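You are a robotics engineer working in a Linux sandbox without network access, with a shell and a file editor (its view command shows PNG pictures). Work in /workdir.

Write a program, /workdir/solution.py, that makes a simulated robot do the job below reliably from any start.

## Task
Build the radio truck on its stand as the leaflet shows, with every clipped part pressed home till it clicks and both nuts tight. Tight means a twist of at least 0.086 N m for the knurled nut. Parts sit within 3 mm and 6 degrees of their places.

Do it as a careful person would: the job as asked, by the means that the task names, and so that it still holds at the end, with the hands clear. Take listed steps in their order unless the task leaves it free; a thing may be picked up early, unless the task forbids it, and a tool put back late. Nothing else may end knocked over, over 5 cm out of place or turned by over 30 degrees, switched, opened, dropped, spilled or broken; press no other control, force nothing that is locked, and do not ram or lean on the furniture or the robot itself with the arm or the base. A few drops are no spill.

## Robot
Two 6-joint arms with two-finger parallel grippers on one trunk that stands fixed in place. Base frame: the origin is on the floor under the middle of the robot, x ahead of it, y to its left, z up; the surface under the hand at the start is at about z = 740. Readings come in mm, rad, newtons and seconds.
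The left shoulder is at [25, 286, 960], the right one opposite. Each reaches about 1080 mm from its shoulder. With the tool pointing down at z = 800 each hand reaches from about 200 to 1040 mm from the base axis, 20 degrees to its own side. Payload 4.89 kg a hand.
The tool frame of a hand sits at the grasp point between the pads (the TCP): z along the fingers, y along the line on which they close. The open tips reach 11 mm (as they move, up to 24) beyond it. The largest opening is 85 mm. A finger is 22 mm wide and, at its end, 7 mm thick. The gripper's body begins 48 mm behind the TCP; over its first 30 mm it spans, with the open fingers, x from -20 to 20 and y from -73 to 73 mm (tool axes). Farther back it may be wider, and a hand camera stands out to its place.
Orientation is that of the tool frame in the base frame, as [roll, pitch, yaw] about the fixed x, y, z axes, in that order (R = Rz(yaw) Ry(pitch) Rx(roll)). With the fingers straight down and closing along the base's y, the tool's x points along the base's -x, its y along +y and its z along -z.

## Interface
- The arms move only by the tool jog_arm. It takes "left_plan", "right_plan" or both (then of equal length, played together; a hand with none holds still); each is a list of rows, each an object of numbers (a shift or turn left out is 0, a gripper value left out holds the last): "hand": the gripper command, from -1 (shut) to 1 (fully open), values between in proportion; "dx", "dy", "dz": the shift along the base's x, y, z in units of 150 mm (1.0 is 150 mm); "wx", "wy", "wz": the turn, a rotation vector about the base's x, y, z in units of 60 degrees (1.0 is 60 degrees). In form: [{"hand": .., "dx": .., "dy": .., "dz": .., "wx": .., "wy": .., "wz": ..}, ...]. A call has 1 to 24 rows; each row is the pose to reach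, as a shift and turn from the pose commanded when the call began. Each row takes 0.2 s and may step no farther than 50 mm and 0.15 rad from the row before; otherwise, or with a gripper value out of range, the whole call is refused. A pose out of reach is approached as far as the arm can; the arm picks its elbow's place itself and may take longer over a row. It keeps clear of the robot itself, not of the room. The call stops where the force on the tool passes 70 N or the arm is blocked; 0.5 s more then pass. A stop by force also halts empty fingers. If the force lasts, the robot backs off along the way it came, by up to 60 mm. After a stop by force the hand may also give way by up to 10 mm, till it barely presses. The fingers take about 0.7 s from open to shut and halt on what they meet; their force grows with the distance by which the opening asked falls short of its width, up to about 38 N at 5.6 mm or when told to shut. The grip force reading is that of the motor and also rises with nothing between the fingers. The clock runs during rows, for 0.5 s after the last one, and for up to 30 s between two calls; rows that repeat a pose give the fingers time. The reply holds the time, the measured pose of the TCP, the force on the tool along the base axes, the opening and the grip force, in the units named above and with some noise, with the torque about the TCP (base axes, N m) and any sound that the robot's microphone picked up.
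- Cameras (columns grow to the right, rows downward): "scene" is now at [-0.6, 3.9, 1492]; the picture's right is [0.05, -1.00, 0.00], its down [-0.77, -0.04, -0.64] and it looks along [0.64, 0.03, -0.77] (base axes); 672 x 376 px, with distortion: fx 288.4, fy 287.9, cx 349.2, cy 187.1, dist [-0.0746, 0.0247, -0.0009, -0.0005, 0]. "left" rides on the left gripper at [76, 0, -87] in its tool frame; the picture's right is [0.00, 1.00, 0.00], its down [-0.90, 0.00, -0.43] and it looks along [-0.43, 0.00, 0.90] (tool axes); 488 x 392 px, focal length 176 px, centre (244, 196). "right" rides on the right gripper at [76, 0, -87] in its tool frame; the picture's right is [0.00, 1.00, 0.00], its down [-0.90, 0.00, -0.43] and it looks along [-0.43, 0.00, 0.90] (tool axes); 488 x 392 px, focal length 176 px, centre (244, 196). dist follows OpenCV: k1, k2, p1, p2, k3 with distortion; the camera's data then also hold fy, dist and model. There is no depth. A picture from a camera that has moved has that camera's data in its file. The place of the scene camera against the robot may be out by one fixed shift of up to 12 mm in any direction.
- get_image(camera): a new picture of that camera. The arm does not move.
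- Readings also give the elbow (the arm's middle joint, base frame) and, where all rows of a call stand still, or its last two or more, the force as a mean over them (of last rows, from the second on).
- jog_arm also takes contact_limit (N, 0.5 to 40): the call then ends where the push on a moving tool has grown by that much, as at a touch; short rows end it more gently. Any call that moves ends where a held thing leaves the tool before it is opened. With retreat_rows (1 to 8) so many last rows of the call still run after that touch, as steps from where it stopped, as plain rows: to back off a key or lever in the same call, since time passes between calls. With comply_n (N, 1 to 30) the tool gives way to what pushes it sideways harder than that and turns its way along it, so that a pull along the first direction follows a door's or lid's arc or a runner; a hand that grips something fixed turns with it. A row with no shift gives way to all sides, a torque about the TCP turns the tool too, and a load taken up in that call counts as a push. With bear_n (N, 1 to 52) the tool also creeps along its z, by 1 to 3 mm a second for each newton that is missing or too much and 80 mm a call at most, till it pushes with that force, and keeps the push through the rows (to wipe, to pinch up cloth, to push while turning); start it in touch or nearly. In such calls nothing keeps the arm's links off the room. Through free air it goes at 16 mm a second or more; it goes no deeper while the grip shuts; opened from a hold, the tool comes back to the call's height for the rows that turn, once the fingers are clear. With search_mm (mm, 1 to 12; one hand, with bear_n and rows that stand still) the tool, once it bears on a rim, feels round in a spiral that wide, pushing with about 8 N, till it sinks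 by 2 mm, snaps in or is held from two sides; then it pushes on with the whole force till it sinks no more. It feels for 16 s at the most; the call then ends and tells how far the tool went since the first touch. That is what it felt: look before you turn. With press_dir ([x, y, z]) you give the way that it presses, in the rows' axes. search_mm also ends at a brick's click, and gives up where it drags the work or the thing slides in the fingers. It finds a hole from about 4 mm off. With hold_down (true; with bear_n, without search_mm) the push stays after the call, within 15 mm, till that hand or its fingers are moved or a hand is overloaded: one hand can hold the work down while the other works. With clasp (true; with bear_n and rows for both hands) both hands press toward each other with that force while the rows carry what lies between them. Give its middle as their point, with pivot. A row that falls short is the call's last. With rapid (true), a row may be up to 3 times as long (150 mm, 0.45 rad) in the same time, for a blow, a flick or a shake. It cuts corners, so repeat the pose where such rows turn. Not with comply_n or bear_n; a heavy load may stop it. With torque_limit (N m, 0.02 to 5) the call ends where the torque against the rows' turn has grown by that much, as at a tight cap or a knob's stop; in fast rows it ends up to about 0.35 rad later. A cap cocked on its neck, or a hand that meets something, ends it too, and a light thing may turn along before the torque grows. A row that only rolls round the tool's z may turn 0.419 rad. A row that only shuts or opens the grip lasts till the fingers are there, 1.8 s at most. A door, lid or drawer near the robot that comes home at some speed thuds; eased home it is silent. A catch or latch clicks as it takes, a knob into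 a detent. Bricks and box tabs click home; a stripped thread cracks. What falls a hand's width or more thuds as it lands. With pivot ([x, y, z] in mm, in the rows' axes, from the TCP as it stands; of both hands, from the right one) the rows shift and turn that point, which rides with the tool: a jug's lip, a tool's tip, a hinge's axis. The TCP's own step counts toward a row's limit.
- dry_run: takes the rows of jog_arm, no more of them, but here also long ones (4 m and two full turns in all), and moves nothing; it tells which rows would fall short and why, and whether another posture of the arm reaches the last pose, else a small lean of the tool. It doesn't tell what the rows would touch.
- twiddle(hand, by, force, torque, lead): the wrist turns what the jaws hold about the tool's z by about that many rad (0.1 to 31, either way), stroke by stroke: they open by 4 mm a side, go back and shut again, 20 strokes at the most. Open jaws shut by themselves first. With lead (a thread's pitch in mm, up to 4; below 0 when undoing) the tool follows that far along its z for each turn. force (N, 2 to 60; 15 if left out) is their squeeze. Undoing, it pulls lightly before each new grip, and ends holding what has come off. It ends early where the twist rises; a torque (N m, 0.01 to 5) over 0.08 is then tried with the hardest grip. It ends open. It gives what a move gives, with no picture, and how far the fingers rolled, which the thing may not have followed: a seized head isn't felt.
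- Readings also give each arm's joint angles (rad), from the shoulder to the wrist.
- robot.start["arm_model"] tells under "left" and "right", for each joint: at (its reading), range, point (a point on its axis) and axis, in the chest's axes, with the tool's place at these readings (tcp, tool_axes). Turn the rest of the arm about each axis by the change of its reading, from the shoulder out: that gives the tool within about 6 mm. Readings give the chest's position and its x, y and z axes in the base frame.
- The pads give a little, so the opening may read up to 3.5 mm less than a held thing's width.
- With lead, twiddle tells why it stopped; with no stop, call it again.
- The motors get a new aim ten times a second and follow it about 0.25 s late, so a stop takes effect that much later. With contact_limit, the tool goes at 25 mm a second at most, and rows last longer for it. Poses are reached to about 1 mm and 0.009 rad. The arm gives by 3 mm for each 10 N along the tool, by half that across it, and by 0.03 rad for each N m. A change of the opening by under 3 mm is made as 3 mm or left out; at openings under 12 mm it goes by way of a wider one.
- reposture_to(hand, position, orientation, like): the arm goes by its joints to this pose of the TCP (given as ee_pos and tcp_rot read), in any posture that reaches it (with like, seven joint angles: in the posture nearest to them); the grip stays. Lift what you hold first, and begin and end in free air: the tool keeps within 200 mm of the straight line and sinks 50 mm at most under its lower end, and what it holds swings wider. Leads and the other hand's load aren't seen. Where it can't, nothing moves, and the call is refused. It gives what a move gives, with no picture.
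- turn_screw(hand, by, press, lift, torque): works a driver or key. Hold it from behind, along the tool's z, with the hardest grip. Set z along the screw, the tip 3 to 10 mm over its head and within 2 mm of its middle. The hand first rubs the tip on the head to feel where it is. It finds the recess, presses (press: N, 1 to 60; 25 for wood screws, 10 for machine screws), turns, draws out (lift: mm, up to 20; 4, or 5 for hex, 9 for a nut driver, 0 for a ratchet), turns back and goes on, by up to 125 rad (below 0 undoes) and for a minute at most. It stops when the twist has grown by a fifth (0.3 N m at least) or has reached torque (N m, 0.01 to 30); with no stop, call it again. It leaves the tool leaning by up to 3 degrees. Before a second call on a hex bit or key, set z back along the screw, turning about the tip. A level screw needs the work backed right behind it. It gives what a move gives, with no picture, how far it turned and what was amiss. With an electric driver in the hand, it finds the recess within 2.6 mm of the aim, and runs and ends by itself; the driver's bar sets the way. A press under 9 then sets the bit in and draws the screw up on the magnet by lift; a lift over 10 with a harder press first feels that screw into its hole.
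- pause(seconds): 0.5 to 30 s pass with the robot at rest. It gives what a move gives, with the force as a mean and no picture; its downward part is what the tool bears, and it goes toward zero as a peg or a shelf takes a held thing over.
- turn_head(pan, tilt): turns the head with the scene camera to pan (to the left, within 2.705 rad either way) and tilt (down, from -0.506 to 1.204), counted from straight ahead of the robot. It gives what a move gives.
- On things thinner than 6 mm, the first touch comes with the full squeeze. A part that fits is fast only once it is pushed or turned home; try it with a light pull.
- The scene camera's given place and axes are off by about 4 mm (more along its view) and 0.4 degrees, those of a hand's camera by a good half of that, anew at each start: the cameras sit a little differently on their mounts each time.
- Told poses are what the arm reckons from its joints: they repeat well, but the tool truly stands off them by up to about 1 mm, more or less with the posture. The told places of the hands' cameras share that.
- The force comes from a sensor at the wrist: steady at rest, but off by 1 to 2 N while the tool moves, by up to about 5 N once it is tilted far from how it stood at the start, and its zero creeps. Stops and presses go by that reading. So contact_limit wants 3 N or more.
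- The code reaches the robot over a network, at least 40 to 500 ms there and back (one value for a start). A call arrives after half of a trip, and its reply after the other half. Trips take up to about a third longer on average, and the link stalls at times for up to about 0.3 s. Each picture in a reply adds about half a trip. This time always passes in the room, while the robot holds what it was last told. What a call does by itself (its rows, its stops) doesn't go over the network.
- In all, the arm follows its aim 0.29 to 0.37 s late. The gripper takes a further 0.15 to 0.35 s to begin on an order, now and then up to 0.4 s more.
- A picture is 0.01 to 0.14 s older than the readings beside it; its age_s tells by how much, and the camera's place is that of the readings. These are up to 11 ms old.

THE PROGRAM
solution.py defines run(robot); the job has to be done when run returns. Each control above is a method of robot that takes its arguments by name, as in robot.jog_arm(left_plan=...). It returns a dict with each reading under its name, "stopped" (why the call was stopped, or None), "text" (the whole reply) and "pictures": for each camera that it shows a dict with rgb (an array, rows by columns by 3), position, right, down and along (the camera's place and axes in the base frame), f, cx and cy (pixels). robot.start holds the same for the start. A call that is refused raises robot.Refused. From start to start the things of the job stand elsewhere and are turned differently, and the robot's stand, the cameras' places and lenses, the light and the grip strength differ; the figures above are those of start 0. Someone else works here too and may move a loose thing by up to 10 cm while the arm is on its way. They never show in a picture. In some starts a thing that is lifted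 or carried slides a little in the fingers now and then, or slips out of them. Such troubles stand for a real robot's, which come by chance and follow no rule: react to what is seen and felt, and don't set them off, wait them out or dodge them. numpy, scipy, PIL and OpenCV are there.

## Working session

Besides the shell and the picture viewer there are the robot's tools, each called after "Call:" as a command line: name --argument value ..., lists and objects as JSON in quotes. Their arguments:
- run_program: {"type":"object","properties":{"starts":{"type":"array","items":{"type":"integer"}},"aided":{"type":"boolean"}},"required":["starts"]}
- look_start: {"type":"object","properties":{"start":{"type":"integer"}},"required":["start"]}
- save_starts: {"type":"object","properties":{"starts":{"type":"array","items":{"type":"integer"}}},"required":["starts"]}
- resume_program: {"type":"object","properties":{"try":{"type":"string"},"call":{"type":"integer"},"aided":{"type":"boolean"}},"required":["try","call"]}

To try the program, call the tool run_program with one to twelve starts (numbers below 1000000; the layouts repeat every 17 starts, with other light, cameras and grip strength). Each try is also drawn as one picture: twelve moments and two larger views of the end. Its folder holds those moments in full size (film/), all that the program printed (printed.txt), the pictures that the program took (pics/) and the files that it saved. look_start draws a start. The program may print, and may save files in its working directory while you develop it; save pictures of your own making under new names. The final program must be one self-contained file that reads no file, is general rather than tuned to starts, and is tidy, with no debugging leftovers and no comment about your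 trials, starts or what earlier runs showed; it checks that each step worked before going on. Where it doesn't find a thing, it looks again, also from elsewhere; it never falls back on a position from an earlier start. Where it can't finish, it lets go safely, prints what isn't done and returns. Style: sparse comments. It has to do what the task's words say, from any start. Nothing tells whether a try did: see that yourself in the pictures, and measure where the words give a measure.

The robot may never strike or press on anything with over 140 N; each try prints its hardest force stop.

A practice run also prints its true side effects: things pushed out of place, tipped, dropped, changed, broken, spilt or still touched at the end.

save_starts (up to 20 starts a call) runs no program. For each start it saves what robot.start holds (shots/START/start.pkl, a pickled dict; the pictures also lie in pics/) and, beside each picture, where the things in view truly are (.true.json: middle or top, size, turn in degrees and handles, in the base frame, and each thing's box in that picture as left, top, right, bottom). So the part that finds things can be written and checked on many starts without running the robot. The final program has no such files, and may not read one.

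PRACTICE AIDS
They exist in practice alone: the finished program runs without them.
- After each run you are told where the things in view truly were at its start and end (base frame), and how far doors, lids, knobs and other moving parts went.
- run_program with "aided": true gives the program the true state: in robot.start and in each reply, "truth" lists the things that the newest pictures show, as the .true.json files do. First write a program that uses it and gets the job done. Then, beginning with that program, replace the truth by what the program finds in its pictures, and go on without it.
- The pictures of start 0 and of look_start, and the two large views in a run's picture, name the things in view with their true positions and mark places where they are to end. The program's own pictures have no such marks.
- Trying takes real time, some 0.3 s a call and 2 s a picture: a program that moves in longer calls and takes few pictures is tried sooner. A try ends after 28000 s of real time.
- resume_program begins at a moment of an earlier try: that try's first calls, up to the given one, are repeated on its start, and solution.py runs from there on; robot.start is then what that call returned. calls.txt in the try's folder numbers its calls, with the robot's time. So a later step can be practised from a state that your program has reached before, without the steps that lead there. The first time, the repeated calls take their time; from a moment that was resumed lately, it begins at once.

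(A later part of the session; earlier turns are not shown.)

```bash
cd /workdir; cat src/d_arm.py
```

```text
# ---------------------------------------------------------------- the arms

DOWN = turn(EY, 180)
WIDEST = 85.3


class Trouble(Exception):
    """A step did not go as planned; it can be tried anew."""


class Stuck(Exception):
    """The job cannot go on."""


# What a hand holds, where in the tool's frame, and how wide it is between the pads.
Load = collections.namedtuple('Load', 'thing held width')


class Arm:
    def __init__(self, robot, name, sounds):
        self.robot, self.name, self.sounds = robot, name, sounds
        self.side = 1 if name == 'left' else -1
        model = robot.start['arm_model'][name]
        chest = pose(robot.start['chest position'], np.transpose(robot.start['chest axes']))
        self.moving = [i for i, (low, high) in enumerate(model['range']) if high > low]
        self.zero, self.limits = np.array(model['at'])[self.moving], np.array(model['range'])[self.moving]
        self.points = apply(chest, np.array(model['point'])[self.moving])
        self.axes = unit(np.array(model['axis'])[self.moving] @ chest[:3, :3].T)
        self.home = chest @ pose(model['tcp'], Rotation.from_matrix(np.transpose(model['tool_axes'])).as_matrix())
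        self.mount, self.load, self.lost, self.balked = np.zeros(6), None, None, []
        self.parking = upright((340, 400 * self.side, 1270))
        self.read(robot.start)
        self.aim = self.tool

    def read(self, reply):
        def reading(key):
            return np.array(reply[f'{self.name}_{key}'], float)

        self.tool = pose(reading('ee_pos'), Rotation.from_euler('xyz', reading('tcp_rot')).as_matrix())
        self.joints, self.force = reading('joint angles')[self.moving], reading('wrist_force')
        self.opening, self.stopped = float(reading('opening')), reply['stopped']

    def ask(self, control, **arguments):
        try:
            reply = getattr(self.robot, control)(**arguments)
        except self.robot.Refused as refusal:
            raise Trouble(f'the robot refused a move: {refusal}') from refusal
        self.read(reply)
        self.sounds.update(sound for line in reply['text'].splitlines() if line.startswith('heard') for sound in ('snap', 'pop') if sound in line)
        return reply

    def chain(self, joints):
        """The tool's pose and the joints' points and axes."""
        moved, points, axes = np.eye(4), [], []
        for point, axis, turned in zip(self.points, self.axes, rotation(self.axes * (joints - self.zero)[:, None])):
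            points.append(apply(moved, point))
            axes.append(moved[:3, :3] @ axis)
            moved = moved @ pose(point - turned @ point, turned)
        return moved @ self.home, np.array(points), np.array(axes)

    def solve(self, goal, joints=None):
        """The joint angles for a pose of the tool, with the arm's posture kept; None where there are none."""
        joints = (self.zero if joints is None else joints).copy()
        for _ in range(25):
            tool, points, axes = self.chain(joints)
            twist = (swing(tool[:3, 2], goal[:3, 2]) @ tool[:3, :3]).T @ goal[:3, :3]
            roll = np.arctan2(twist[1, 0], twist[0, 0])
            joints[5] += roll * (axes[5] @ tool[:3, 2])
            error = difference(goal, tool @ turn(EZ, np.degrees(roll)))
            if np.linalg.norm(error * (1, 1, 1, 300, 300, 300)) < 0.3:
                joints[5] = (joints[5] + np.pi) % (2 * np.pi) - np.pi
                inside = (joints > self.limits[:, 0] + 0.04).all() and (joints < self.limits[:, 1] - 0.04).all()
                folded = joints[2] > 2.76 - 0.45 * max(0, joints[3] - 4.1) or joints[3] + joints[4] > 6.2
                return joints if inside and not folded and joints[2] > 0.3 and 0.4 < joints[4] < np.pi - 0.4 else None
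            step = np.linalg.lstsq(np.c_[np.cross(axes, tool[:3, 3] - points), axes].T, error, rcond=None)[0]
            joints += step / max(1, abs(step).max() / 0.5)
        return None

    def line(self, start, goal):
        """Poses along a straight line, turning the way that the joints allow."""
        first, last = self.solve(start), self.solve(goal)
        small = np.linalg.norm(difference(goal, start)[3:]) < 0.5
        if not small and (first is None or last is None):
            raise Trouble('a pose is out of reach')
        for count in itertools.count(max(1, int(np.ceil(distance(start, goal) / 45)))):
            shares = np.arange(1, count + 1) / count
            poses = [nudged(start, share * difference(goal, start)) for share in shares]
            if not small:
                for share, between in zip(shares[:-1], poses):
                    between[:3, :3] = self.chain(first + share * (last - first))[0][:3, :3]
            if max(np.linalg.norm(difference(a, b)[3:]) for a, b in itertools.pairwise([start] + poses)) < 0.14:
                return poses

    def rows(self, poses, **grip):
        steps = [difference(p, self.aim) / np.repeat((150, np.pi / 3), 3) for p in poses]
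        return {f'{self.name}_plan': [dict(zip(('dx', 'dy', 'dz', 'wx', 'wy', 'wz'), step.tolist()), **grip) for step in steps]}

    def can_follow(self, poses):
        try:
            return len(poses) < 4 or 'fall short' not in self.robot.dry_run(**self.rows(poses[::-1 - (len(poses) - 1) // 24][::-1]))['text']
        except self.robot.Refused:
            return False

    def shuns(self, tool):
        """Whether the arm has lately failed to get to such a pose."""
        return any(distance(tool, other) < 70 and angle(tool[:3, 2], other[:3, 2]) < 20 for other in self.balked)

    def follow(self, poses, opening=None, rest=0, **options):
        """Moves through the poses and stays at the last for some rows; returns why it stopped, if it did."""
        poses = poses + poses[-1:] * rest
        grip = {} if opening is None else {'hand': float(np.clip(2 * opening / WIDEST - 1, -1, 1))}
        for first in range(0, len(poses), 24):
            self.ask('jog_arm', **self.rows(poses[first:first + 24], **grip), **options)
            self.aim = poses[first:first + 24][-1]
            if np.linalg.norm(difference(self.tool, self.aim) * (1, 1, 1, 90, 90, 90)) > 4 or self.stopped or 'bear_n' in options:
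                note('  off aim', difference(self.tool, self.aim) * [1, 1, 1, 57, 57, 57], self.force) if not self.stopped and 'bear_n' not in options else 0
                self.aim = self.tool
            if self.load and (self.opening < max(self.load.width - 4.5, 0.7 * self.load.width) or 'left the tool' in (self.stopped or '')):
                self.lost, self.load = self.load.thing, None
                raise Trouble(f'the {self.lost.kind} has slipped in the fingers')
            if self.stopped:
                break
        return self.stopped

    def move(self, goal, opening=None, rest=0, **options):
        return self.follow(self.line(self.aim, goal), opening, rest, **options)

    def rise(self, height):
        self.move(shift(z=height) @ self.aim, rest=1)
        self.aim = self.tool

    def settle(self, goal):
        """In free air: steers the measured pose onto the goal."""
        self.move(goal, rest=1)
        error = difference(goal, self.tool)
        if np.linalg.norm(error[:3]) > 1.2 or np.linalg.norm(error[3:]) > 0.015:
            self.aim = self.tool
            self.move(goal, rest=1)
            note('settled', error * [1, 1, 1, 57, 57, 57], difference(self.tool, goal) * [1, 1, 1, 57, 57, 57])

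    def bear(self, force, rest=4, **options):
        self.follow([self.aim], rest=rest, bear_n=force, press_dir=[0, 0, -1], **options)

    def grip(self, opening):
        self.follow([self.aim], opening)

    def look(self):
        return View(self.robot.get_image(camera=self.name)['pictures'][self.name], self.mount, self.tool, self.opening)


def upright(position, yaw=0.0, tilt=0.0):
    """The tool pointing down; a tilt leans it so that its camera comes lower and looks flatter."""
    return pose(position) @ turn(EZ, yaw) @ turn(EY, -tilt) @ DOWN


def viewpoint(target, yaw, tilt, height, aside=0):
    """The pose from which the camera, at this height above the target, sees it just beyond the fingers."""
    tool = upright((0, 0, 0), yaw, tilt)
    sight = tool[:3, :3] @ (-0.27, np.tan(np.radians(aside)), 1)
    return pose(target + sight * height / sight[2] - apply(tool, CAMERA[:3, 3])) @ tool
```

```bash
cd /workdir; cat src/j_build.py
```

```text
# ---------------------------------------------------------------- handling

SLIDES = [np.array([x, 0, z, 0, pitch, 0]) for x in (0, -4, 4) for z in (0, -4, 4, 8) for pitch in (0, -0.2, 0.2)]


class HeldFast(Trouble):
    """The given part does not come off the truck."""


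def sag(thing):
    """How far a part can slide down and still hang in the fingers, beyond what the usual margins allow for."""
    return 100 * (thing.kind == 'aerial')


def under_fingers(tool, opening):
    """What the fingertips have met, as an obstacle."""
    tip = finger_tip(opening)
    return Solid([box(11, sided((opening / 2, opening / 2 + 7), side), (tip, tip + 3), ANY) for side in BOTH]), tool


class Handler(Looker):
    def pick(self, thing, plan):
        scene, arm, grasp = self.scene, plan.arm, plan.grasp
        tool = plan.start @ grasp.tool
        self.travel(arm, tool @ shift(z=-40), plan.opening)
        view = arm.look()
        fit = refine(thing.solid, thing.place, [view], (1.5, 1.5, 0.4, 0.005, 0.005, 0.02), (4, 3, 2, 2, 1.5), scene.round_about(thing))
        note('hover', view.index, difference(fit.place, thing.place) * [1, 1, 1, 57, 57, 57], f's{fit.support:.2f} l{fit.length:.0f}', np.round(agreement(thing.solid, fit.place, [view]), 2))
        thing.examined = False
        if fit.length > 12 and (fit.support < 0.35 - 0.05 * thing.misses or distance(fit.place, thing.place) > 3):
            thing.misses += 1
            raise Trouble(f'the {thing.kind} has been moved')
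        tool = pose(fit.place[:3, 3] - thing.place[:3, 3]) @ tool
        arm.settle(tool @ shift(z=-36))
        unloaded = arm.force[2]
        arm.move(tool, rest=1, contact_limit=6)
        if distance(arm.tool, tool) > 3:
            thing.bumps.append(under_fingers(arm.tool, plan.opening))
            arm.move(arm.aim @ shift(z=-30))
            raise Trouble(f'the fingers met something on the way to the {thing.kind}')
        short = apply(inverse(arm.tool), tool[:3, 3]) * (1, 0, 1)
        arm.grip(0)
        note('gripped', arm.opening, grasp.width, short, arm.force)
        if not -min(4.5, 0.3 * grasp.width) < arm.opening - grasp.width < 2.5:
            thing.bumps.append(under_fingers(arm.tool @ shift(z=-2), plan.opening))
            self.release(arm, plan.opening)
            raise Trouble(f'the fingers did not close on the {thing.kind}')
        if scene.on_truck(thing) and (arm.move(shift(z=6) @ tool, rest=5, contact_limit=7) or arm.force[2] < unloaded - 2.4):
            note('fast', unloaded, arm.force)
            arm.move(tool, contact_limit=7)
            self.release(arm, plan.opening)
            raise HeldFast(thing)
        arm.load, thing.bumps = Load(thing, pose(short) @ inverse(grasp.tool), grasp.width), []
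        scene.loose.remove(thing)
        arm.rise(25 + sag(thing))

    def release(self, arm, opening=None):
        load, arm.load = arm.load, None
        arm.grip(opening or loosened(load.width))
        arm.rise(45)

    def carry(self, arm, goal):
        """Brings the held part to a pose, high enough that it clears everything even if it slides down."""
        tool, height = goal @ inverse(arm.load.held), sag(arm.load.thing)
        self.travel(arm, shift(z=height) @ tool)
        if height and arm.move(tool, rest=2, contact_limit=4):
            raise Trouble('the load has met something')

    def sight_load(self, arm, view):
        """Finds where the held part now sits between the pads; it slides downward more readily than aside."""
        thing, held, _ = arm.load

        def merit(fit):
            moved = difference(fit.place, view.tool @ held)
            return fit.support + 0.3 * np.subtract(*agreement(thing.solid, fit.place, [view])) - 0.015 * np.linalg.norm(moved * (3, 3, 1, 20, 20, 20))

        fits = [refine(thing.solid, view.tool @ nudged(held, slide), [view], (1.5, 0.3, 1.5, 0.02, 0.04, 0.02), (4, 3, 2, 2, 1.5), frame=view.tool[:3, :3])
                for slide in SLIDES]
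        best = max(fits, key=lambda fit: merit(fit) + (0.05 + 4 / fit.length) * (fit is fits[0]))
        note('held', view.index, thing.kind, difference(inverse(view.tool) @ best.place, held) * [1, 1, 1, 57, 57, 57], f's{best.support:.2f} l{best.length:.0f}', np.round(agreement(thing.solid, best.place, [view]), 2), 'first' if best is fits[0] else 'SLID', f'{max(map(merit, fits)) - merit(fits[0]):.2f}')
        arm.load = arm.load._replace(held=inverse(view.tool) @ best.place)

    def put_down(self, arm, end):
        thing = arm.load.thing
        self.carry(arm, shift(z=25) @ end)
        self.sight_load(arm, arm.look())
        goal = end @ inverse(arm.load.held)
        arm.settle(shift(z=20) @ goal)
        arm.move(shift(z=-0.5) @ goal, contact_limit=4)
        note('put', fmt(inverse(self.scene.room) @ end), difference(arm.tool, goal)[:3], arm.force)
        self.release(arm)
        thing.place = end
        self.scene.loose.append(thing)

    def let_down(self, arm, thing):
        """Lowers a part that hangs from the fingers in an unknown way till it touches open ground."""
        scene = self.scene
        arm.move(at_height(arm.aim, scene.table + 250))
        for ends in free_spots(scene, thing, KINDS[thing.kind].ups[0]):
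            tool = pose(apply(ends[0], thing.solid.middle) + 25 * EZ, swing(arm.aim[:3, 2], -EZ) @ arm.aim[:3, :3])
            if self.can_stand(arm, tool):
                self.go(arm, at_height(tool, scene.table + 250))
                arm.move(tool, contact_limit=3)
                return self.release(arm, loosened(arm.opening, 25))

    def lay_open(self, thing):
        """Lays a thing in the open and more nearly upright; if it is hemmed in, one of its neighbours instead."""
        scene = self.scene
        spaces = {other: gap(thing.solid, thing.place, other.solid, other.place, 70) for other in scene.loose if other is not thing and other.kind != 'aerial'}
        for one in [thing] + sorted((other for other in spaces if spaces[other] < 70), key=spaces.get):
            if not self.examine(one):
                return self.survey()
            if plan := plan_put_down(self.arms, scene, one):
                note('-- lay open', one.kind, plan.arm.name, fmt(plan.grasp.tool), plan.grasp.width, round(plan.cost, 1))
                self.pick(one, plan)
                return self.put_down(plan.arm, plan.end)
            one.bumps = []
        thing.examined = False
        raise Trouble(f'there is no room to take the {thing.kind}')

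    def free_hands(self):
        """Lifts the hands clear and lays down what they hold."""
        scene = self.scene
        scene.busy_hand = []
        for arm in sorted(self.arms, key=lambda arm: bool(arm.load or arm.lost)):
            if arm.aim[2, 3] < scene.table + 150:
                arm.rise(35)
            if arm.load and (end := resting_place(arm, scene)) is not None:
                self.put_down(arm, end)
            if thing := arm.lost or (arm.load and arm.load.thing):
                scene.fallen.add(thing.kind)
                scene.stale = True
                arm.grip(0)
                if arm.opening > 1.5:
                    self.let_down(arm, thing)
                arm.lost = arm.load = None


# ---------------------------------------------------------------- building

# A nut runs down so many mm in so many rad; it is turned in strokes (rad) up to a twist (N m) well above what counts as tight.
THREAD, NUT_TURN, STROKE, TIGHT = 4.4, 38, 2.6, 0.125


class Builder(Handler):
    def sight_truck(self, view, screens=()):
        scene = self.scene
        fit = refine(scene.assembly(), scene.truck, [view], (2, 2, 0.3, 0.001, 0.001, 0.02), (5, 3, 2, 2, 1.5), screens)
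        note('truck', difference(fit.place, scene.truck) * [1, 1, 1, 57, 57, 57], f's{fit.support:.2f} l{fit.length:.0f}')
        if fit.support < 0.25:
            scene.stale = True
            raise Trouble('the truck is not where it was')
        if fit.support > 0.35:
            scene.truck = fit.place

    def push(self, arm, forces):
        """Presses ever harder till a clip snaps; tells whether one did."""
        for force in forces:
            if 'snap' not in self.sounds:
                arm.bear(force)
                note('  borne', force, fmt(inverse(self.scene.truck) @ arm.tool), arm.force)
        arm.bear(2)
        return 'snap' in self.sounds

    def insert(self, arm, step, end):
        """Lowers the held part into its seat; tells whether it went in."""
        goal = self.scene.truck @ end @ inverse(arm.load.held)
        arm.settle(shift(z=step.entry + 2) @ goal)
        arm.move(shift(z=-4) @ goal, contact_limit=4)
        note('touch', difference(arm.tool, goal)[:3], arm.force)
        arm.bear(6)
        note('  borne', difference(arm.tool, goal)[:3], arm.force)
        if arm.tool[2, 3] - goal[2, 3] > step.catch:
            arm.bear(8, search_mm=3)
            note('SEARCHED', difference(arm.tool, goal)[:3], arm.force)
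        entered = arm.tool[2, 3] - goal[2, 3] <= step.catch
        return self.push(arm, range(11, step.force + 1, 3) if entered else ()) or entered

    def press_home(self, thing):
        """Presses a fitted part from above with the shut fingertips; tells whether it snapped in."""
        scene = self.scene
        place = scene.truck @ thing.place
        summit = apply(place, EZ * (200 - thing.solid.cast(200 * EZ, -EZ[None])[0][0]))
        stances = [(arm, upright(summit + (finger_tip(0) + 2) * EZ, yaw)) for arm in self.arms for yaw in range(0, 360, 30)]
        costs = [stance_cost(arm, tool, 0, 0, scene, scene.obstacles(), EZ) + distance(arm.aim, tool) / 100 for arm, tool in stances]
        if thing.kind == 'aerial' or not np.isfinite(min(costs)):
            return False
        arm, tool = stances[np.argmin(costs)]
        self.travel(arm, shift(z=35) @ tool, 0)
        arm.settle(shift(z=10) @ tool)
        arm.move(shift(z=-8) @ tool, contact_limit=4)
        note('fingertips', difference(arm.tool, tool)[:3] + (0, 0, 2), arm.force)
        snapped = self.push(arm, range(12, 41, 4))
        arm.rise(40)
        return snapped

    def tighten(self, nut):
        """Runs a nut down its stud till the twist rises as soon as it is turned; tells whether it is tight.

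        The open fingers would brush the nut's neighbours, so they go back above them, stroke by stroke.
        """
        scene = self.scene
        centre = apply(scene.truck, nut.place[:3, 3])
        others = [(solid, place) for solid, place in scene.obstacles() if np.linalg.norm(place[:3, 3] - centre) > 1]
        arm = min(self.arms, key=lambda arm: np.linalg.norm(arm.aim[:3, 3] - centre))
        tools = [upright(centre + (finger_tip(15.6) - 1) * EZ, yaw) for yaw in range(0, 360, 10)]
        tools = [tool for tool in tools if (joints := arm.solve(tool)) is not None and abs(joints[5] + STROKE / 2) < 1.5]
        if not tools:
            raise Trouble('the nut is out of reach')
        tool = max(tools, key=lambda tool: min(clearance(gripper(25), tool @ turn(EZ, yaw), others) for yaw in (0, np.degrees(STROKE))))
        self.travel(arm, shift(z=35) @ tool, 24)
        rolled = 0.0
        for _ in range(round(2 * NUT_TURN / STROKE)):
            arm.move(shift(z=7) @ tool, 24)
            arm.move(tool, rest=1, contact_limit=5)
            stroke = abs(arm.ask('twiddle', hand=arm.name, by=STROKE, force=15, torque=TIGHT, lead=0.05)['fingers rolled'])
            note('twiddled', stroke, fmt(inverse(scene.truck) @ arm.tool), arm.opening, arm.force) if stroke < 2.5 or abs(arm.opening - 24.7) > 1.5 else 0
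            tight, rolled, arm.aim = 'torque' in (arm.stopped or '') and stroke < 0.3, rolled + stroke, arm.tool
            arm.move(shift(z=7) @ arm.aim)
            if tight or arm.opening < 8:
                break
        note('rolled', round(rolled, 1))
        arm.rise(35)
        if tight and rolled < 0.7 * NUT_TURN and not self.is_seated(nut):
            raise Stuck('a nut jams on its stud')
        return tight

    def hold_down(self, arm):
        """The other hand bears on the body, opposite the aerial's socket, so that it cannot rock and lever off its stoppers."""
        scene, helper = self.scene, self.other(arm)
        point = apply(scene.truck, np.array([-55, -28, DECK + 6]))
        scene.busy_hand = [(gripper(13), arm.aim), (arm.load.thing.solid, arm.aim @ arm.load.held)]
        lean = pose(point) @ turn(scene.truck[:3, 1], -20 * np.sign(scene.truck[:3, 0] @ (arm.tool[:3, 3] - point)))
        tools = [lean @ upright(finger_tip(0) * EZ, yaw) for yaw in range(0, 360, 30)]
        tool = min(tools, key=lambda tool: stance_cost(helper, tool, 0, 0, scene, scene.obstacles(), EZ))
        self.go(helper, shift(z=15) @ tool, 0, 1)
        scene.busy_hand = []
        helper.move(shift(z=-12) @ tool, contact_limit=3)
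        helper.bear(7, hold_down=True)
        note('holding', fmt(inverse(scene.truck) @ helper.tool), helper.force)

    def mount(self, step, thing, plan):
        """Takes a part, sets it into its seat and lets it go."""
        scene, arm = self.scene, plan.arm
        seat = inverse(scene.truck) @ plan.end
        end = shift(z=THREAD * (step.kind == 'nut')) @ seat
        note('-- mount', step.kind, arm.name, fmt(plan.grasp.tool), plan.grasp.width, round(plan.cost, 1))
        self.pick(thing, plan)
        self.carry(arm, scene.truck @ shift(z=step.entry + 10) @ end)
        if step.kind == 'aerial':
            self.hold_down(arm)
        self.sounds.discard('snap')
        for _ in range(3):
            view = arm.look()
            self.sight_load(arm, view)
            self.sight_truck(view, [(thing.solid, view.tool @ arm.load.held)])
            if self.insert(arm, step, end):
                break
            arm.move(scene.truck @ shift(z=step.entry + 10) @ end @ inverse(arm.load.held), rest=2)
        else:
            raise Trouble(f'the {step.kind} does not go into its seat')
        self.release(arm)
        thing.place = seat
        scene.fitted[step] = thing
        if step.kind == 'aerial':
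            self.other(arm).rise(40)

    def is_seated(self, thing):
        """Whether a fitted part is seen in its place: from where the hand is, or else from all round."""
        scene = self.scene
        place = scene.truck @ thing.place
        screens = [(solid, other) for solid, other in scene.built() if not np.allclose(other, place)]
        views = [min(self.arms, key=lambda arm: distance(arm.aim, place)).look()]
        for again in (False, True):
            views = again and self.close_views(Thing(thing.kind, place)) or views
            fit = refine(thing.solid, place, views, (3, 3, 3 if again else 1, 0.05, 0.05, 0.05), screens=screens)
            error = difference(fit.place, place)
            note('seated', thing.kind, views[0].index, error * [1, 1, 1, 57, 57, 57], f's{fit.support:.2f} l{fit.length:.0f}', self.sounds)
            if fit.length > 15 and fit.support > 0.45 - 0.1 * again and np.linalg.norm(error[:3]) < 2.8 and np.linalg.norm(error[3:]) < 0.09:
                return True
        return False

    def secure(self, step, trust_touch):
        """Presses or screws a seated part home; tells whether it is as it should be."""
        thing = self.scene.fitted[step]
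        if step.force:
            return 'snap' in self.sounds or self.press_home(thing)
        return self.tighten(thing) if step.kind == 'nut' else trust_touch or self.is_seated(thing)

    def take_off(self, step):
        """Lays a part that did not go home down again. One that looks the same upside down is tried the other way up."""
        scene = self.scene
        thing = scene.fitted.pop(step)
        note('!! TAKE OFF', thing.kind)
        thing.place, thing.examined = scene.truck @ thing.place, thing.kind == 'nut'
        if thing.kind in ('bumper', 'lamp bar'):
            thing.place, thing.turns = thing.place @ turn(EX, 180), thing.turns[thing.turns[:, 2, 2] > 0]
        scene.loose.append(thing)
        scene.fallen.add(thing.kind)
        self.lay_open(thing)

    def bring(self, step):
        """Mounts a step's part, or does the next thing that makes this possible."""
        scene = self.scene
        if scene.stale:
            self.survey()
        if cluttering := in_the_way(step, scene):
            return self.lay_open(cluttering[0])
        thing = self.locate(step.kind)
        if plan := plan_move(self.arms, scene, thing, seatings(step, scene), True):
            return self.mount(step, thing, plan)
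        self.lay_open(thing)

    def mend(self):
        """After a clip has popped: parts that have left their places are fitted anew, and the stoppers pressed again."""
        scene = self.scene
        for step, thing in list(scene.fitted.items()):
            if step.force and step.seat[2, 3] > DECK - 5:
                if not self.is_seated(thing):
                    del scene.fitted[step]
                    scene.fallen.add(step.kind)
                    scene.stale = True
                elif step.kind == 'stopper':
                    self.sounds.discard('snap')
                    self.press_home(thing)

    def fit(self, step):
        scene, troubled, removals = self.scene, False, 0
        for attempt in range(24):
            for arm in self.arms if attempt % 6 == 0 else ():
                arm.balked = []
            try:
                if troubled:
                    self.free_hands()
                troubled = False
                if step not in scene.fitted:
                    self.bring(step)
                elif self.secure(step, removals > 1):
                    return
                else:
                    removals += 1
                    self.take_off(step)
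            except HeldFast as fast:
                thing = fast.args[0]
                if thing.kind == step.kind and distance(thing.place, scene.truck @ step.seat) < 5:
                    scene.loose.remove(thing)
                    scene.fitted[step] = Thing(step.kind, step.seat)
                    self.sounds.add('snap')
            except Trouble as trouble:
                note('!! TROUBLE', trouble)
                troubled = True
        scene.fitted.pop(step, None)
        raise Stuck(f'the {step.kind} could not be fitted')

    def get_bearings(self):
        for _ in range(4):
            if not self.surveys:
                with contextlib.suppress(Trouble):
                    self.scene = Scene(self.find_truck())
                    self.survey()
        if not self.surveys:
            raise Stuck('the truck and its parts could not be surveyed')

    def undone(self):
        return [step for step in STEPS if not self.scene or step not in self.scene.fitted]

    def build(self):
        self.get_bearings()
        for _ in range(len(STEPS) + 6):
            for step in self.undone()[:1]:
                checkpoint(self, STEPS.index(step))
                self.fit(step)
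                if 'pop' in self.sounds:
                    self.sounds.discard('pop')
                    with contextlib.suppress(Trouble):
                        self.mend()

    def withdraw(self):
        """Lays down what the hands still hold and takes them well away from the truck."""
        for _ in range(3 * bool(self.scene)):
            with contextlib.suppress(Trouble):
                self.free_hands()
                for arm in self.arms:
                    self.park(arm)
                return
```

```bash
cd /workdir; cat src/e_scene.py src/h_grasp.py src/z_run.py
```

```text
# ---------------------------------------------------------------- what stands where, and the ways between

class Thing:
    def __init__(self, kind, place):
        self.kind, self.solid, self.place = kind, SOLIDS[kind], place
        self.turns, self.examined = KINDS[kind].turns, False
        self.bumps, self.misses = [], 0

    @property
    def middle(self):
        return apply(self.place, self.solid.middle)

    def move_to(self, place):
        """Of the poses that look like this one, takes that nearest to the last."""
        self.place = max(place @ KINDS[self.kind].turns, key=lambda same: (same[:3, :3] * self.place[:3, :3]).sum())


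def uprightness(thing):
    return (thing.place @ thing.turns)[:, 2, 2].max()


def levelled(place):
    return pose(place[:3, 3], swing(place[:3, 2], EZ) @ place[:3, :3])


class Scene:
    """The places of the room and of the stand's board are given by where the chassis belongs in them."""

    def __init__(self, truck):
        self.set_up(truck)
        self.walls = room_solid((-260, 260), 175)
        self.loose, self.fitted, self.mistaken, self.busy_hand = [], {}, [], []
        self.fallen, self.stale = set(), False

    def set_up(self, truck):
        self.truck, self.table = truck, truck[2, 3] + TABLE
        self.room = self.board = levelled(truck)

    def floor(self, points):
        local = (points[..., :2] - self.board[:2, 3]) @ self.board[:2, :2]
        return self.table + (BOARD_TOP - TABLE) * ((local > BOARD_SPAN[0]) & (local < BOARD_SPAN[1])).all(-1)

    def relief(self, obstacles, centre, reach=90):
        """The height of all that stands round a point, as a function of points."""
        steps = np.arange(-reach, reach + 0.1, 1.5)
        origins = np.stack(np.meshgrid(centre[0] + steps, centre[1] + steps, [self.table + 160], indexing='ij'), -1).reshape(-1, 3)
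        tops = self.floor(origins)
        for solid, place in obstacles:
            corners = apply(place, solid.corners)
            over = np.nonzero(((origins > corners.min(0)) & (origins < corners.max(0)))[:, :2].all(1))[0]
            depth, _ = solid.cast(apply(inverse(place), origins[over]), np.tile(-place[2, :3], (len(over), 1)))
            tops[over] = np.maximum(tops[over], origins[over, 2] - depth)

        def height(points):
            cells = ((points[..., :2] - origins[0, :2]) / 1.5 + 0.5).astype(int)
            inside = ((cells >= 0) & (cells < len(steps))).all(-1)
            return np.where(inside, tops[(cells[..., 0] * len(steps) + cells[..., 1]) * inside], self.table)

        return height

    def deck(self):
        """The floor for what has fallen onto the truck."""
        return self.relief(self.built() + [(FIXTURES, self.board)], self.truck[:3, 3], 240)

    def over_truck(self, points):
        return (abs(apply(inverse(self.board), points)[..., :2]) < (150, 66)).all(-1)

    def on_truck(self, thing):
        return self.over_truck(thing.middle) and apply(thing.place, thing.solid.corners)[:, 2].min() > self.floor(thing.middle) + 8

    def built(self):
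        """The truck so far; the places of fitted things count from the chassis."""
        return [(SOLIDS['chassis'], self.truck)] + [(thing.solid, self.truck @ thing.place) for thing in self.fitted.values()]

    def assembly(self):
        """The truck so far as one solid."""
        return Solid([(apply(inverse(self.truck) @ place, points), colour) for solid, place in self.built() for points, colour in solid.pieces], 3)

    def obstacles(self, without=None):
        fixed = [(self.walls, self.room), (NEIGHBOURS, self.room), (FIXTURES, self.board)]
        return fixed + self.built() + self.busy_hand + [(thing.solid, thing.place) for thing in self.loose if thing is not without]

    def doubts(self, thing):
        """How often such a thing has been looked for here in vain."""
        return sum(other.kind == thing.kind and np.linalg.norm(other.middle - thing.middle) < 12 for other in self.mistaken)

    def round_about(self, thing):
        """What may hide a loose thing."""
        near = self.obstacles(thing)[2:]
        return [(solid, place) for solid, place in near if np.linalg.norm(apply(place, solid.middle) - thing.middle) < solid.radius + 90]


def top(solid, place):
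    """No point of the solid lies higher than this."""
    return place[2, :3] @ solid.middle + abs(place[2, :3]) @ (solid.high - solid.middle) + place[2, 3]


def clearance(solid, place, obstacles, within=15.0):
    lowest = apply(place, solid.corners)[:, 2].min()
    for other, other_place in obstacles:
        if top(other, other_place) > lowest - within:
            within = gap(solid, place, other, other_place, within)
            if within < 0:
                break
    return within


def arm_clearance(arm, tool, scene):
    """How far the forearm and wrist stay from everything and from the parked hand, beyond a margin; negative out of reach."""
    joints = arm.solve(tool)
    if joints is None:
        return -99.0
    _, _, elbow, wrist, knuckle, flange = arm.chain(joints)[1]
    outward, last = unit(wrist - knuckle), flange - 100 * tool[:3, 2]
    balls = np.vstack([np.linspace(elbow, wrist, 5), elbow + 60 * outward, wrist + 25 * outward,
                       knuckle + 0.2 * (knuckle - last), last, last - 25 * tool[:3, 2], flange])
    tall = [(solid, place) for solid, place in scene.obstacles() if top(solid, place) > balls[:, 2].min() - 70]
    parked = arm.parking[:3, 3] * (1, -1, 1) + np.outer((20, 100, 180), EZ)
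    return min([np.linalg.norm(balls[:, None] - parked, axis=2).min() - 110] + [solid.depth(apply(inverse(place), balls)).min() for solid, place in tall]) - 56


def at_height(tool, height):
    return shift(z=max(0.0, height - tool[2, 3])) @ tool


def routes(start, goal, table):
    """Corners to pass: first straight up, across and down, ever higher; then detours through the open middle."""
    for height in [0] + list(table + np.arange(110, 420, 40)):
        yield [at_height(start, height), at_height(goal, height)]
    for _ in range(60):
        first, last = (shift(z=RANDOM.uniform(0, 120)) @ tool for tool in (start, goal))
        near = (start, goal)[RANDOM.integers(2)]
        yield [first, pose((RANDOM.uniform(400, 650), near[1, 3] * RANDOM.uniform(0.3, 1), table + RANDOM.uniform(130, 330)), near[:3, :3]), last]


def ways(arm, scene, goal, opening):
    """Lists of poses that lead to the goal and keep the arm, the hand and its load clear."""
    carried = [(gripper(round(opening)), np.eye(4))] + ([(arm.load.thing.solid, arm.load.held)] if arm.load else [])
    obstacles = scene.obstacles()

    def room_at(tool):
        return min(clearance(solid, tool @ place, obstacles) for solid, place in carried)

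    def passable(tool, margin):
        aside = [np.linalg.norm(tool[:2, 3] - end[:2, 3]) for end, _, _ in ends]
        lowest = min(apply(tool @ place, solid.corners)[:, 2].min() for solid, place in carried)
        if min(aside) > 40 and lowest < scene.table + 82:
            return False
        return room_at(tool) >= min([margin] + [room - 0.5 + away * margin / 80 for (_, room, _), away in zip(ends, aside)])

    ends = [(end, room_at(end), arm_clearance(arm, end, scene)) for end in (arm.aim, goal)]
    least = min(0, ends[0][2]) - 4
    for margin in (12, 4):
        for corners in routes(arm.aim, goal, scene.table):
            try:
                way = [p for a, b in itertools.pairwise([arm.aim] + corners + [goal]) if not np.allclose(a, b) for p in arm.line(a, b)]
            except Trouble:
                continue
            between = [nudged(a, share * difference(b, a)) for a, b in itertools.pairwise([arm.aim] + way) for share in (1 / 3, 2 / 3, 1)]
            if all(passable(tool, margin) for tool in between) and all(arm_clearance(arm, tool, scene) > least for tool in way):
                yield way or [goal]


# ---------------------------------------------------------------- choosing a grasp

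# The tool's pose counts from the part.
Grasp = collections.namedtuple('Grasp', 'tool width cost seats')
Plan = collections.namedtuple('Plan', 'arm grasp start end opening cost')
OFFSETS = list(itertools.product((0, 2, 4), np.arange(-7.5, 8, 2.5)))


def loosened(width, by=4.5):
    return min(max(width + by, 12.5), WIDEST)


@functools.cache
def grasps(kind):
    found = []
    for axis, width, point, depth, cost in KINDS[kind].pinches:
        for side, degrees, (less, slide) in itertools.product(BOTH, np.arange(0, 360, 7.5), OFFSETS):
            along = rotation(np.radians(degrees) * axis) @ (EX if axis[2] else -EZ)
            axes = np.c_[np.cross(side * axis, along), side * axis, along]
            tool = pose(point + axes @ (slide, 0, depth - less - finger_tip(width)), axes)
            found.append(Grasp(tool, width, cost + 0.4 * less + 0.2 * abs(slide) + 0.02 * slide ** 2, not cost))
    return found


@functools.cache
def hold_cost(kind, index):
    """What speaks against a grasp by itself: pads that hardly meet the part, or a hand that meets it elsewhere."""
    tool, width = grasps(kind)[index][:2]
    pad = np.stack(np.meshgrid(np.arange(-10, 10.1), [width / 2 - 0.7], finger_tip(width) - np.arange(1, 30)), -1).reshape(-1, 3)
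    area = min((SOLIDS[kind].depth(apply(tool, pad * (1, side, 1))) < 0).sum() for side in BOTH)
    return 30 / area if area >= 8 and gap(gripper(round(width + 3)), tool, SOLIDS[kind], np.eye(4)) > 0.5 else np.inf


@functools.cache
def hand_points(opening):
    hand = gripper(opening)
    return np.vstack([hand.probes[hand.probes[:, 2] > -12][::2], hand.corners[ConvexHull(hand.corners).vertices]])


def above(height, tools, opening):
    """For many poses of the tool at once, how far the hand stays above a relief."""
    points = hand_points(round(opening)) @ tools[:, :3, :3].transpose(0, 2, 1) + tools[:, None, :3, 3]
    return (points[..., 2] - height(points)).min(1)


def reaches(arm, tool, scene, retreat):
    return not arm.shuns(tool) and all(arm_clearance(arm, pose(away) @ tool, scene) > 0 for away in (0 * EZ, 45 * retreat, 45 * retreat + 45 * EZ))


def stance_cost(arm, tool, width, opening, scene, obstacles, retreat):
    """What speaks against gripping here and leaving along the retreat; infinite where the hand does not fit."""
    room = 5.0
    for back, spread in ((0, opening), (0, width), (12, opening), (30, opening), (55, opening)):
        room = clearance(gripper(round(spread)), pose(back * retreat) @ tool, obstacles, room)
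        if room < 0.4:
            return np.inf
    return 2.5 / room + 0.1 * arm.solve(tool)[5] ** 2 if reaches(arm, tool, scene, retreat) else np.inf


def propped(solid, end, grasp):
    """A resting pose, tipped up on an edge so that the hand leans less; let go, the part falls back flat."""
    along, corners, middle = (end @ grasp.tool)[:3, 2], apply(end, solid.corners), apply(end, solid.middle)
    lowest, ahead = corners[:, 2].min(), unit(along * (1, 1, 0))
    footing = ((corners[corners[:, 2] < lowest + 0.5] - middle) @ ahead).max()
    tip = max(0, min(angle(along, -EZ) - 35, 0.45 * np.degrees(np.arctan2(footing, middle[2] - lowest))))
    tipped = pose(middle) @ turn(np.cross(EZ, ahead), tip) @ pose(-middle) @ end
    return shift(z=lowest - apply(tipped, solid.corners)[:, 2].min()) @ tipped


def best_end(arm, thing, grasp, scene, obstacles, ends, height, fall):
    """The cheapest of some end poses, and its cost. With a fall, the part may be let go from a little above them."""
    ends = np.array([propped(thing.solid, end, grasp) for end in ends]) if fall else ends
    tools = ends @ grasp.tool
    room = above(height, tools, loosened(grasp.width))
    lifts = (1 - room).clip(0, fall)
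    costs = [(stance_cost(arm, shift(z=lift) @ tool, grasp.width, loosened(grasp.width), scene, obstacles, EZ) + 0.4 * lift + RANDOM.uniform(0, fall / 5),
              shift(z=lift) @ end) for end, tool, lift, free in zip(ends, tools, lifts, room + lifts > 0) if free and tool[2, 2] < -0.55]
    return min([(np.inf, None)] + costs, key=lambda entry: entry[0])


def plan_move(arms, scene, thing, ends, seating, skew=0):
    """The best way to take a thing and to bring it to one of these poses at one place; None where there is none.

    With a skew, the hand leans toward the truck by so many degrees more than the thing, which follows as the jaws shut.
    """
    obstacles, kind = scene.obstacles(thing), thing.kind
    most_tilt, tilt_cost, fall = (56 if kind == 'aerial' else 26, 0.125, 0) if seating else (72, 0.04, 5)
    here, there = scene.relief(obstacles + thing.bumps, thing.middle), scene.relief(obstacles, apply(ends[0], thing.solid.middle))
    tools, widths, costs, seats = (np.array(column) for column in zip(*grasps(kind)))
    inward = turn(unit(np.cross(EZ, scene.truck[:3, 3] - thing.middle)), skew)
    starts = pose(thing.middle) @ inward @ pose(-thing.middle) @ thing.place @ thing.turns
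    first, last = (np.degrees(np.arccos((-places[:, 2, :3] @ tools[:, :3, 2].T).clip(-1, 1))) for places in (starts, ends[:1]))
    costs = np.where((first < 58) & (last < most_tilt) & (seats | (not seating)), costs + (first / 25) ** 2 + tilt_cost * last, np.inf)
    order = np.argsort(costs, None)[:np.isfinite(costs).sum()]

    def options():
        for chunk in range(0, len(order), 400):
            which, index = np.unravel_index(order[chunk:chunk + 400], costs.shape)
            free = np.zeros(len(index), bool)
            for width in set(widths[index]):
                same = widths[index] == width
                free[same] = above(here, starts[which[same]] @ tools[index[same]], loosened(width, 7)) > 0.3
            yield from ((costs[i, j], i, j) for i, j in zip(which[free], index[free]) if np.isfinite(hold_cost(kind, j)))

    @functools.cache
    def within_reach(arm, which, index):
        tool = starts[which] @ tools[index]
        return reaches(arm, tool, scene, -tool[:3, 2])

    ending = functools.cache(lambda arm, index: best_end(arm, thing, grasps(kind)[index], scene, obstacles, ends, there, fall))
    best, weighed = Plan(None, None, None, None, None, np.inf), 0
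    for cost, which, index in options():
        if cost + 1.3 > best.cost or weighed > (150 if best.arm else 1000):
            break
        grasp = grasps(kind)[index]
        tool = starts[which] @ grasp.tool
        for arm in arms:
            total = cost + hold_cost(kind, index) + max(0, arm.side * (scene.truck[1, 3] - thing.middle[1])) / 100
            if total + 1 < best.cost and within_reach(arm, which, index - index % len(OFFSETS) + len(OFFSETS) // 2):
                weighed += 1
                for opening, price in ((loosened(grasp.width, 14), 0), (loosened(grasp.width, 7), 1.5)):
                    if total + price + 1 < best.cost and gap(gripper(round(opening)), tool, thing.solid, thing.place) > 1:
                        taking = total + price + stance_cost(arm, tool, grasp.width, opening, scene, obstacles + thing.bumps, -tool[:3, 2])
                        if taking + 0.5 < best.cost:
                            leaving, end = ending(arm, index)
                            best = min(best, Plan(arm, grasp, starts[which], end, opening, taking + leaving), key=lambda plan: plan.cost)
    return best if best.arm else None


def seatings(step, scene):
    """The poses in which a part is in its seat."""
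    same = [same for same in KINDS[step.kind].turns if same[2, 2] > 0.999]
    return scene.truck @ step.seat @ np.array(same[::1 + len(same) // 24])


def free_spots(scene, thing, up):
    """Open places on level ground, best first: for each, the poses there in which the thing has this side up."""
    corner, cell = np.array([-540, -270]), 3
    free = np.zeros((150, 340), np.uint8)
    free[1:-1, 1:-1] = 1
    cv2.rectangle(free, *((BOARD_SPAN - corner) // cell).tolist(), 0)
    outlines = [points for points, _ in FIXTURES.pieces[1:] + [box(165, 85, 1, ANY)]]
    outlines += [apply(inverse(scene.board) @ other.place, other.solid.corners) for other in scene.loose if other is not thing]
    for points in outlines:
        cv2.fillConvexPoly(free, cv2.convexHull(((points[:, :2] - corner) / cell).astype(np.int32)), 0)
    room = cv2.distanceTransform(free, cv2.DIST_L2, 5) * cell
    spots = np.stack(np.meshgrid(np.arange(-480, 430, 12), np.arange(-210, 150, 12)), -1).reshape(-1, 2)
    lying = np.array([turn(EZ, yaw) @ pose(axes=swing(up, EZ)) @ pose(-thing.solid.middle) for yaw in range(0, 360, 30)])

    def room_at(points):
        cells = ((points - corner) / cell).astype(int).clip(0, np.array(free.shape[::-1]) - 1)
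        return room[cells[..., 1], cells[..., 0]]

    margins = np.array([room_at(spots[:, None] + apply(place, thing.solid.skin[0][:150])[:, :2]).min(1) for place in lying])
    away = np.linalg.norm(spots - apply(inverse(scene.board), thing.middle)[:2], axis=1)
    outlying = 0.05 * (abs(spots[:, 0]) - 330).clip(0) + 0.1 * (540 - scene.board[0, 3] - spots[:, 1]).clip(0)
    merits = np.where(margins.max(0) > 10, np.minimum(margins.max(0), 50) - 0.04 * away - outlying, -np.inf)
    while np.isfinite(merits.max()):
        best = merits.argmax()
        base = apply(scene.board, np.r_[spots[best], 0])
        base[2] = scene.floor(base) - apply(lying[0], thing.solid.corners)[:, 2].min()
        yield pose(base, scene.board[:3, :3]) @ lying[margins[:, best] > max(10, 0.5 * min(margins[:, best].max(), 50))]
        merits[np.linalg.norm(spots - spots[best], axis=1) < 120] = -np.inf


def plan_put_down(arms, scene, thing):
    """A way to lay a thing in the open, as nearly upright as it can be turned in one go."""
    now = uprightness(thing)
    for skew, up in itertools.product((0, 14), sorted(KINDS[thing.kind].ups, key=lambda up: (-round(up[2], 2), -up @ thing.place[2, :3]))):
        for ends in itertools.islice(free_spots(scene, thing, up), 2 if up[2] > now - 0.3 else 0):
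            if plan := plan_move(arms, scene, thing, ends, False, skew):
                return plan
    return None


def in_the_way(step, scene):
    """The loose things that lie on the truck, or that a part which juts out over the chassis would cover or hem in."""
    solid, seat = SOLIDS[step.kind], scene.truck @ step.seat
    return [thing for thing in scene.loose if thing.kind != step.kind and (scene.on_truck(thing) or solid.high[1] > 36 and any(
        gap(thing.solid, shift(z=lift) @ thing.place, solid, seat, 30) < (28 if thing.solid.radius < 60 else 5) for lift in (0, 20, 40, 60)))]


def resting_place(arm, scene):
    """Where the thing in a hand can be laid down as it is held; None where there is no such place."""
    thing, held, width = arm.load
    thing.place, grasp = arm.aim @ held, Grasp(inverse(held), width, 0, False)
    obstacles = scene.obstacles()
    ups = [min(KINDS[thing.kind].turns[:, :3, :3] @ up, key=grasp.tool[:3, 2].dot) for up in KINDS[thing.kind].ups]
    for fall, up in itertools.product((5, 20), sorted(ups, key=grasp.tool[:3, 2].dot)):
        for ends in itertools.islice(free_spots(scene, thing, up), 4):
            _, end = best_end(arm, thing, grasp, scene, obstacles, ends, scene.relief(obstacles, apply(ends[0], thing.solid.middle)), fall)
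            if end is not None:
                return end
    return None


def run(robot):
    builder = Builder(robot)
    try:
        builder.build()
    except Stuck as reason:
        print(f'Stopped: {reason}.')
    finally:
        builder.withdraw()
        undone = [step.kind for step in builder.undone()]
        print(f'Not fitted: {", ".join(undone)}.' if undone else 'The truck is built.')
```

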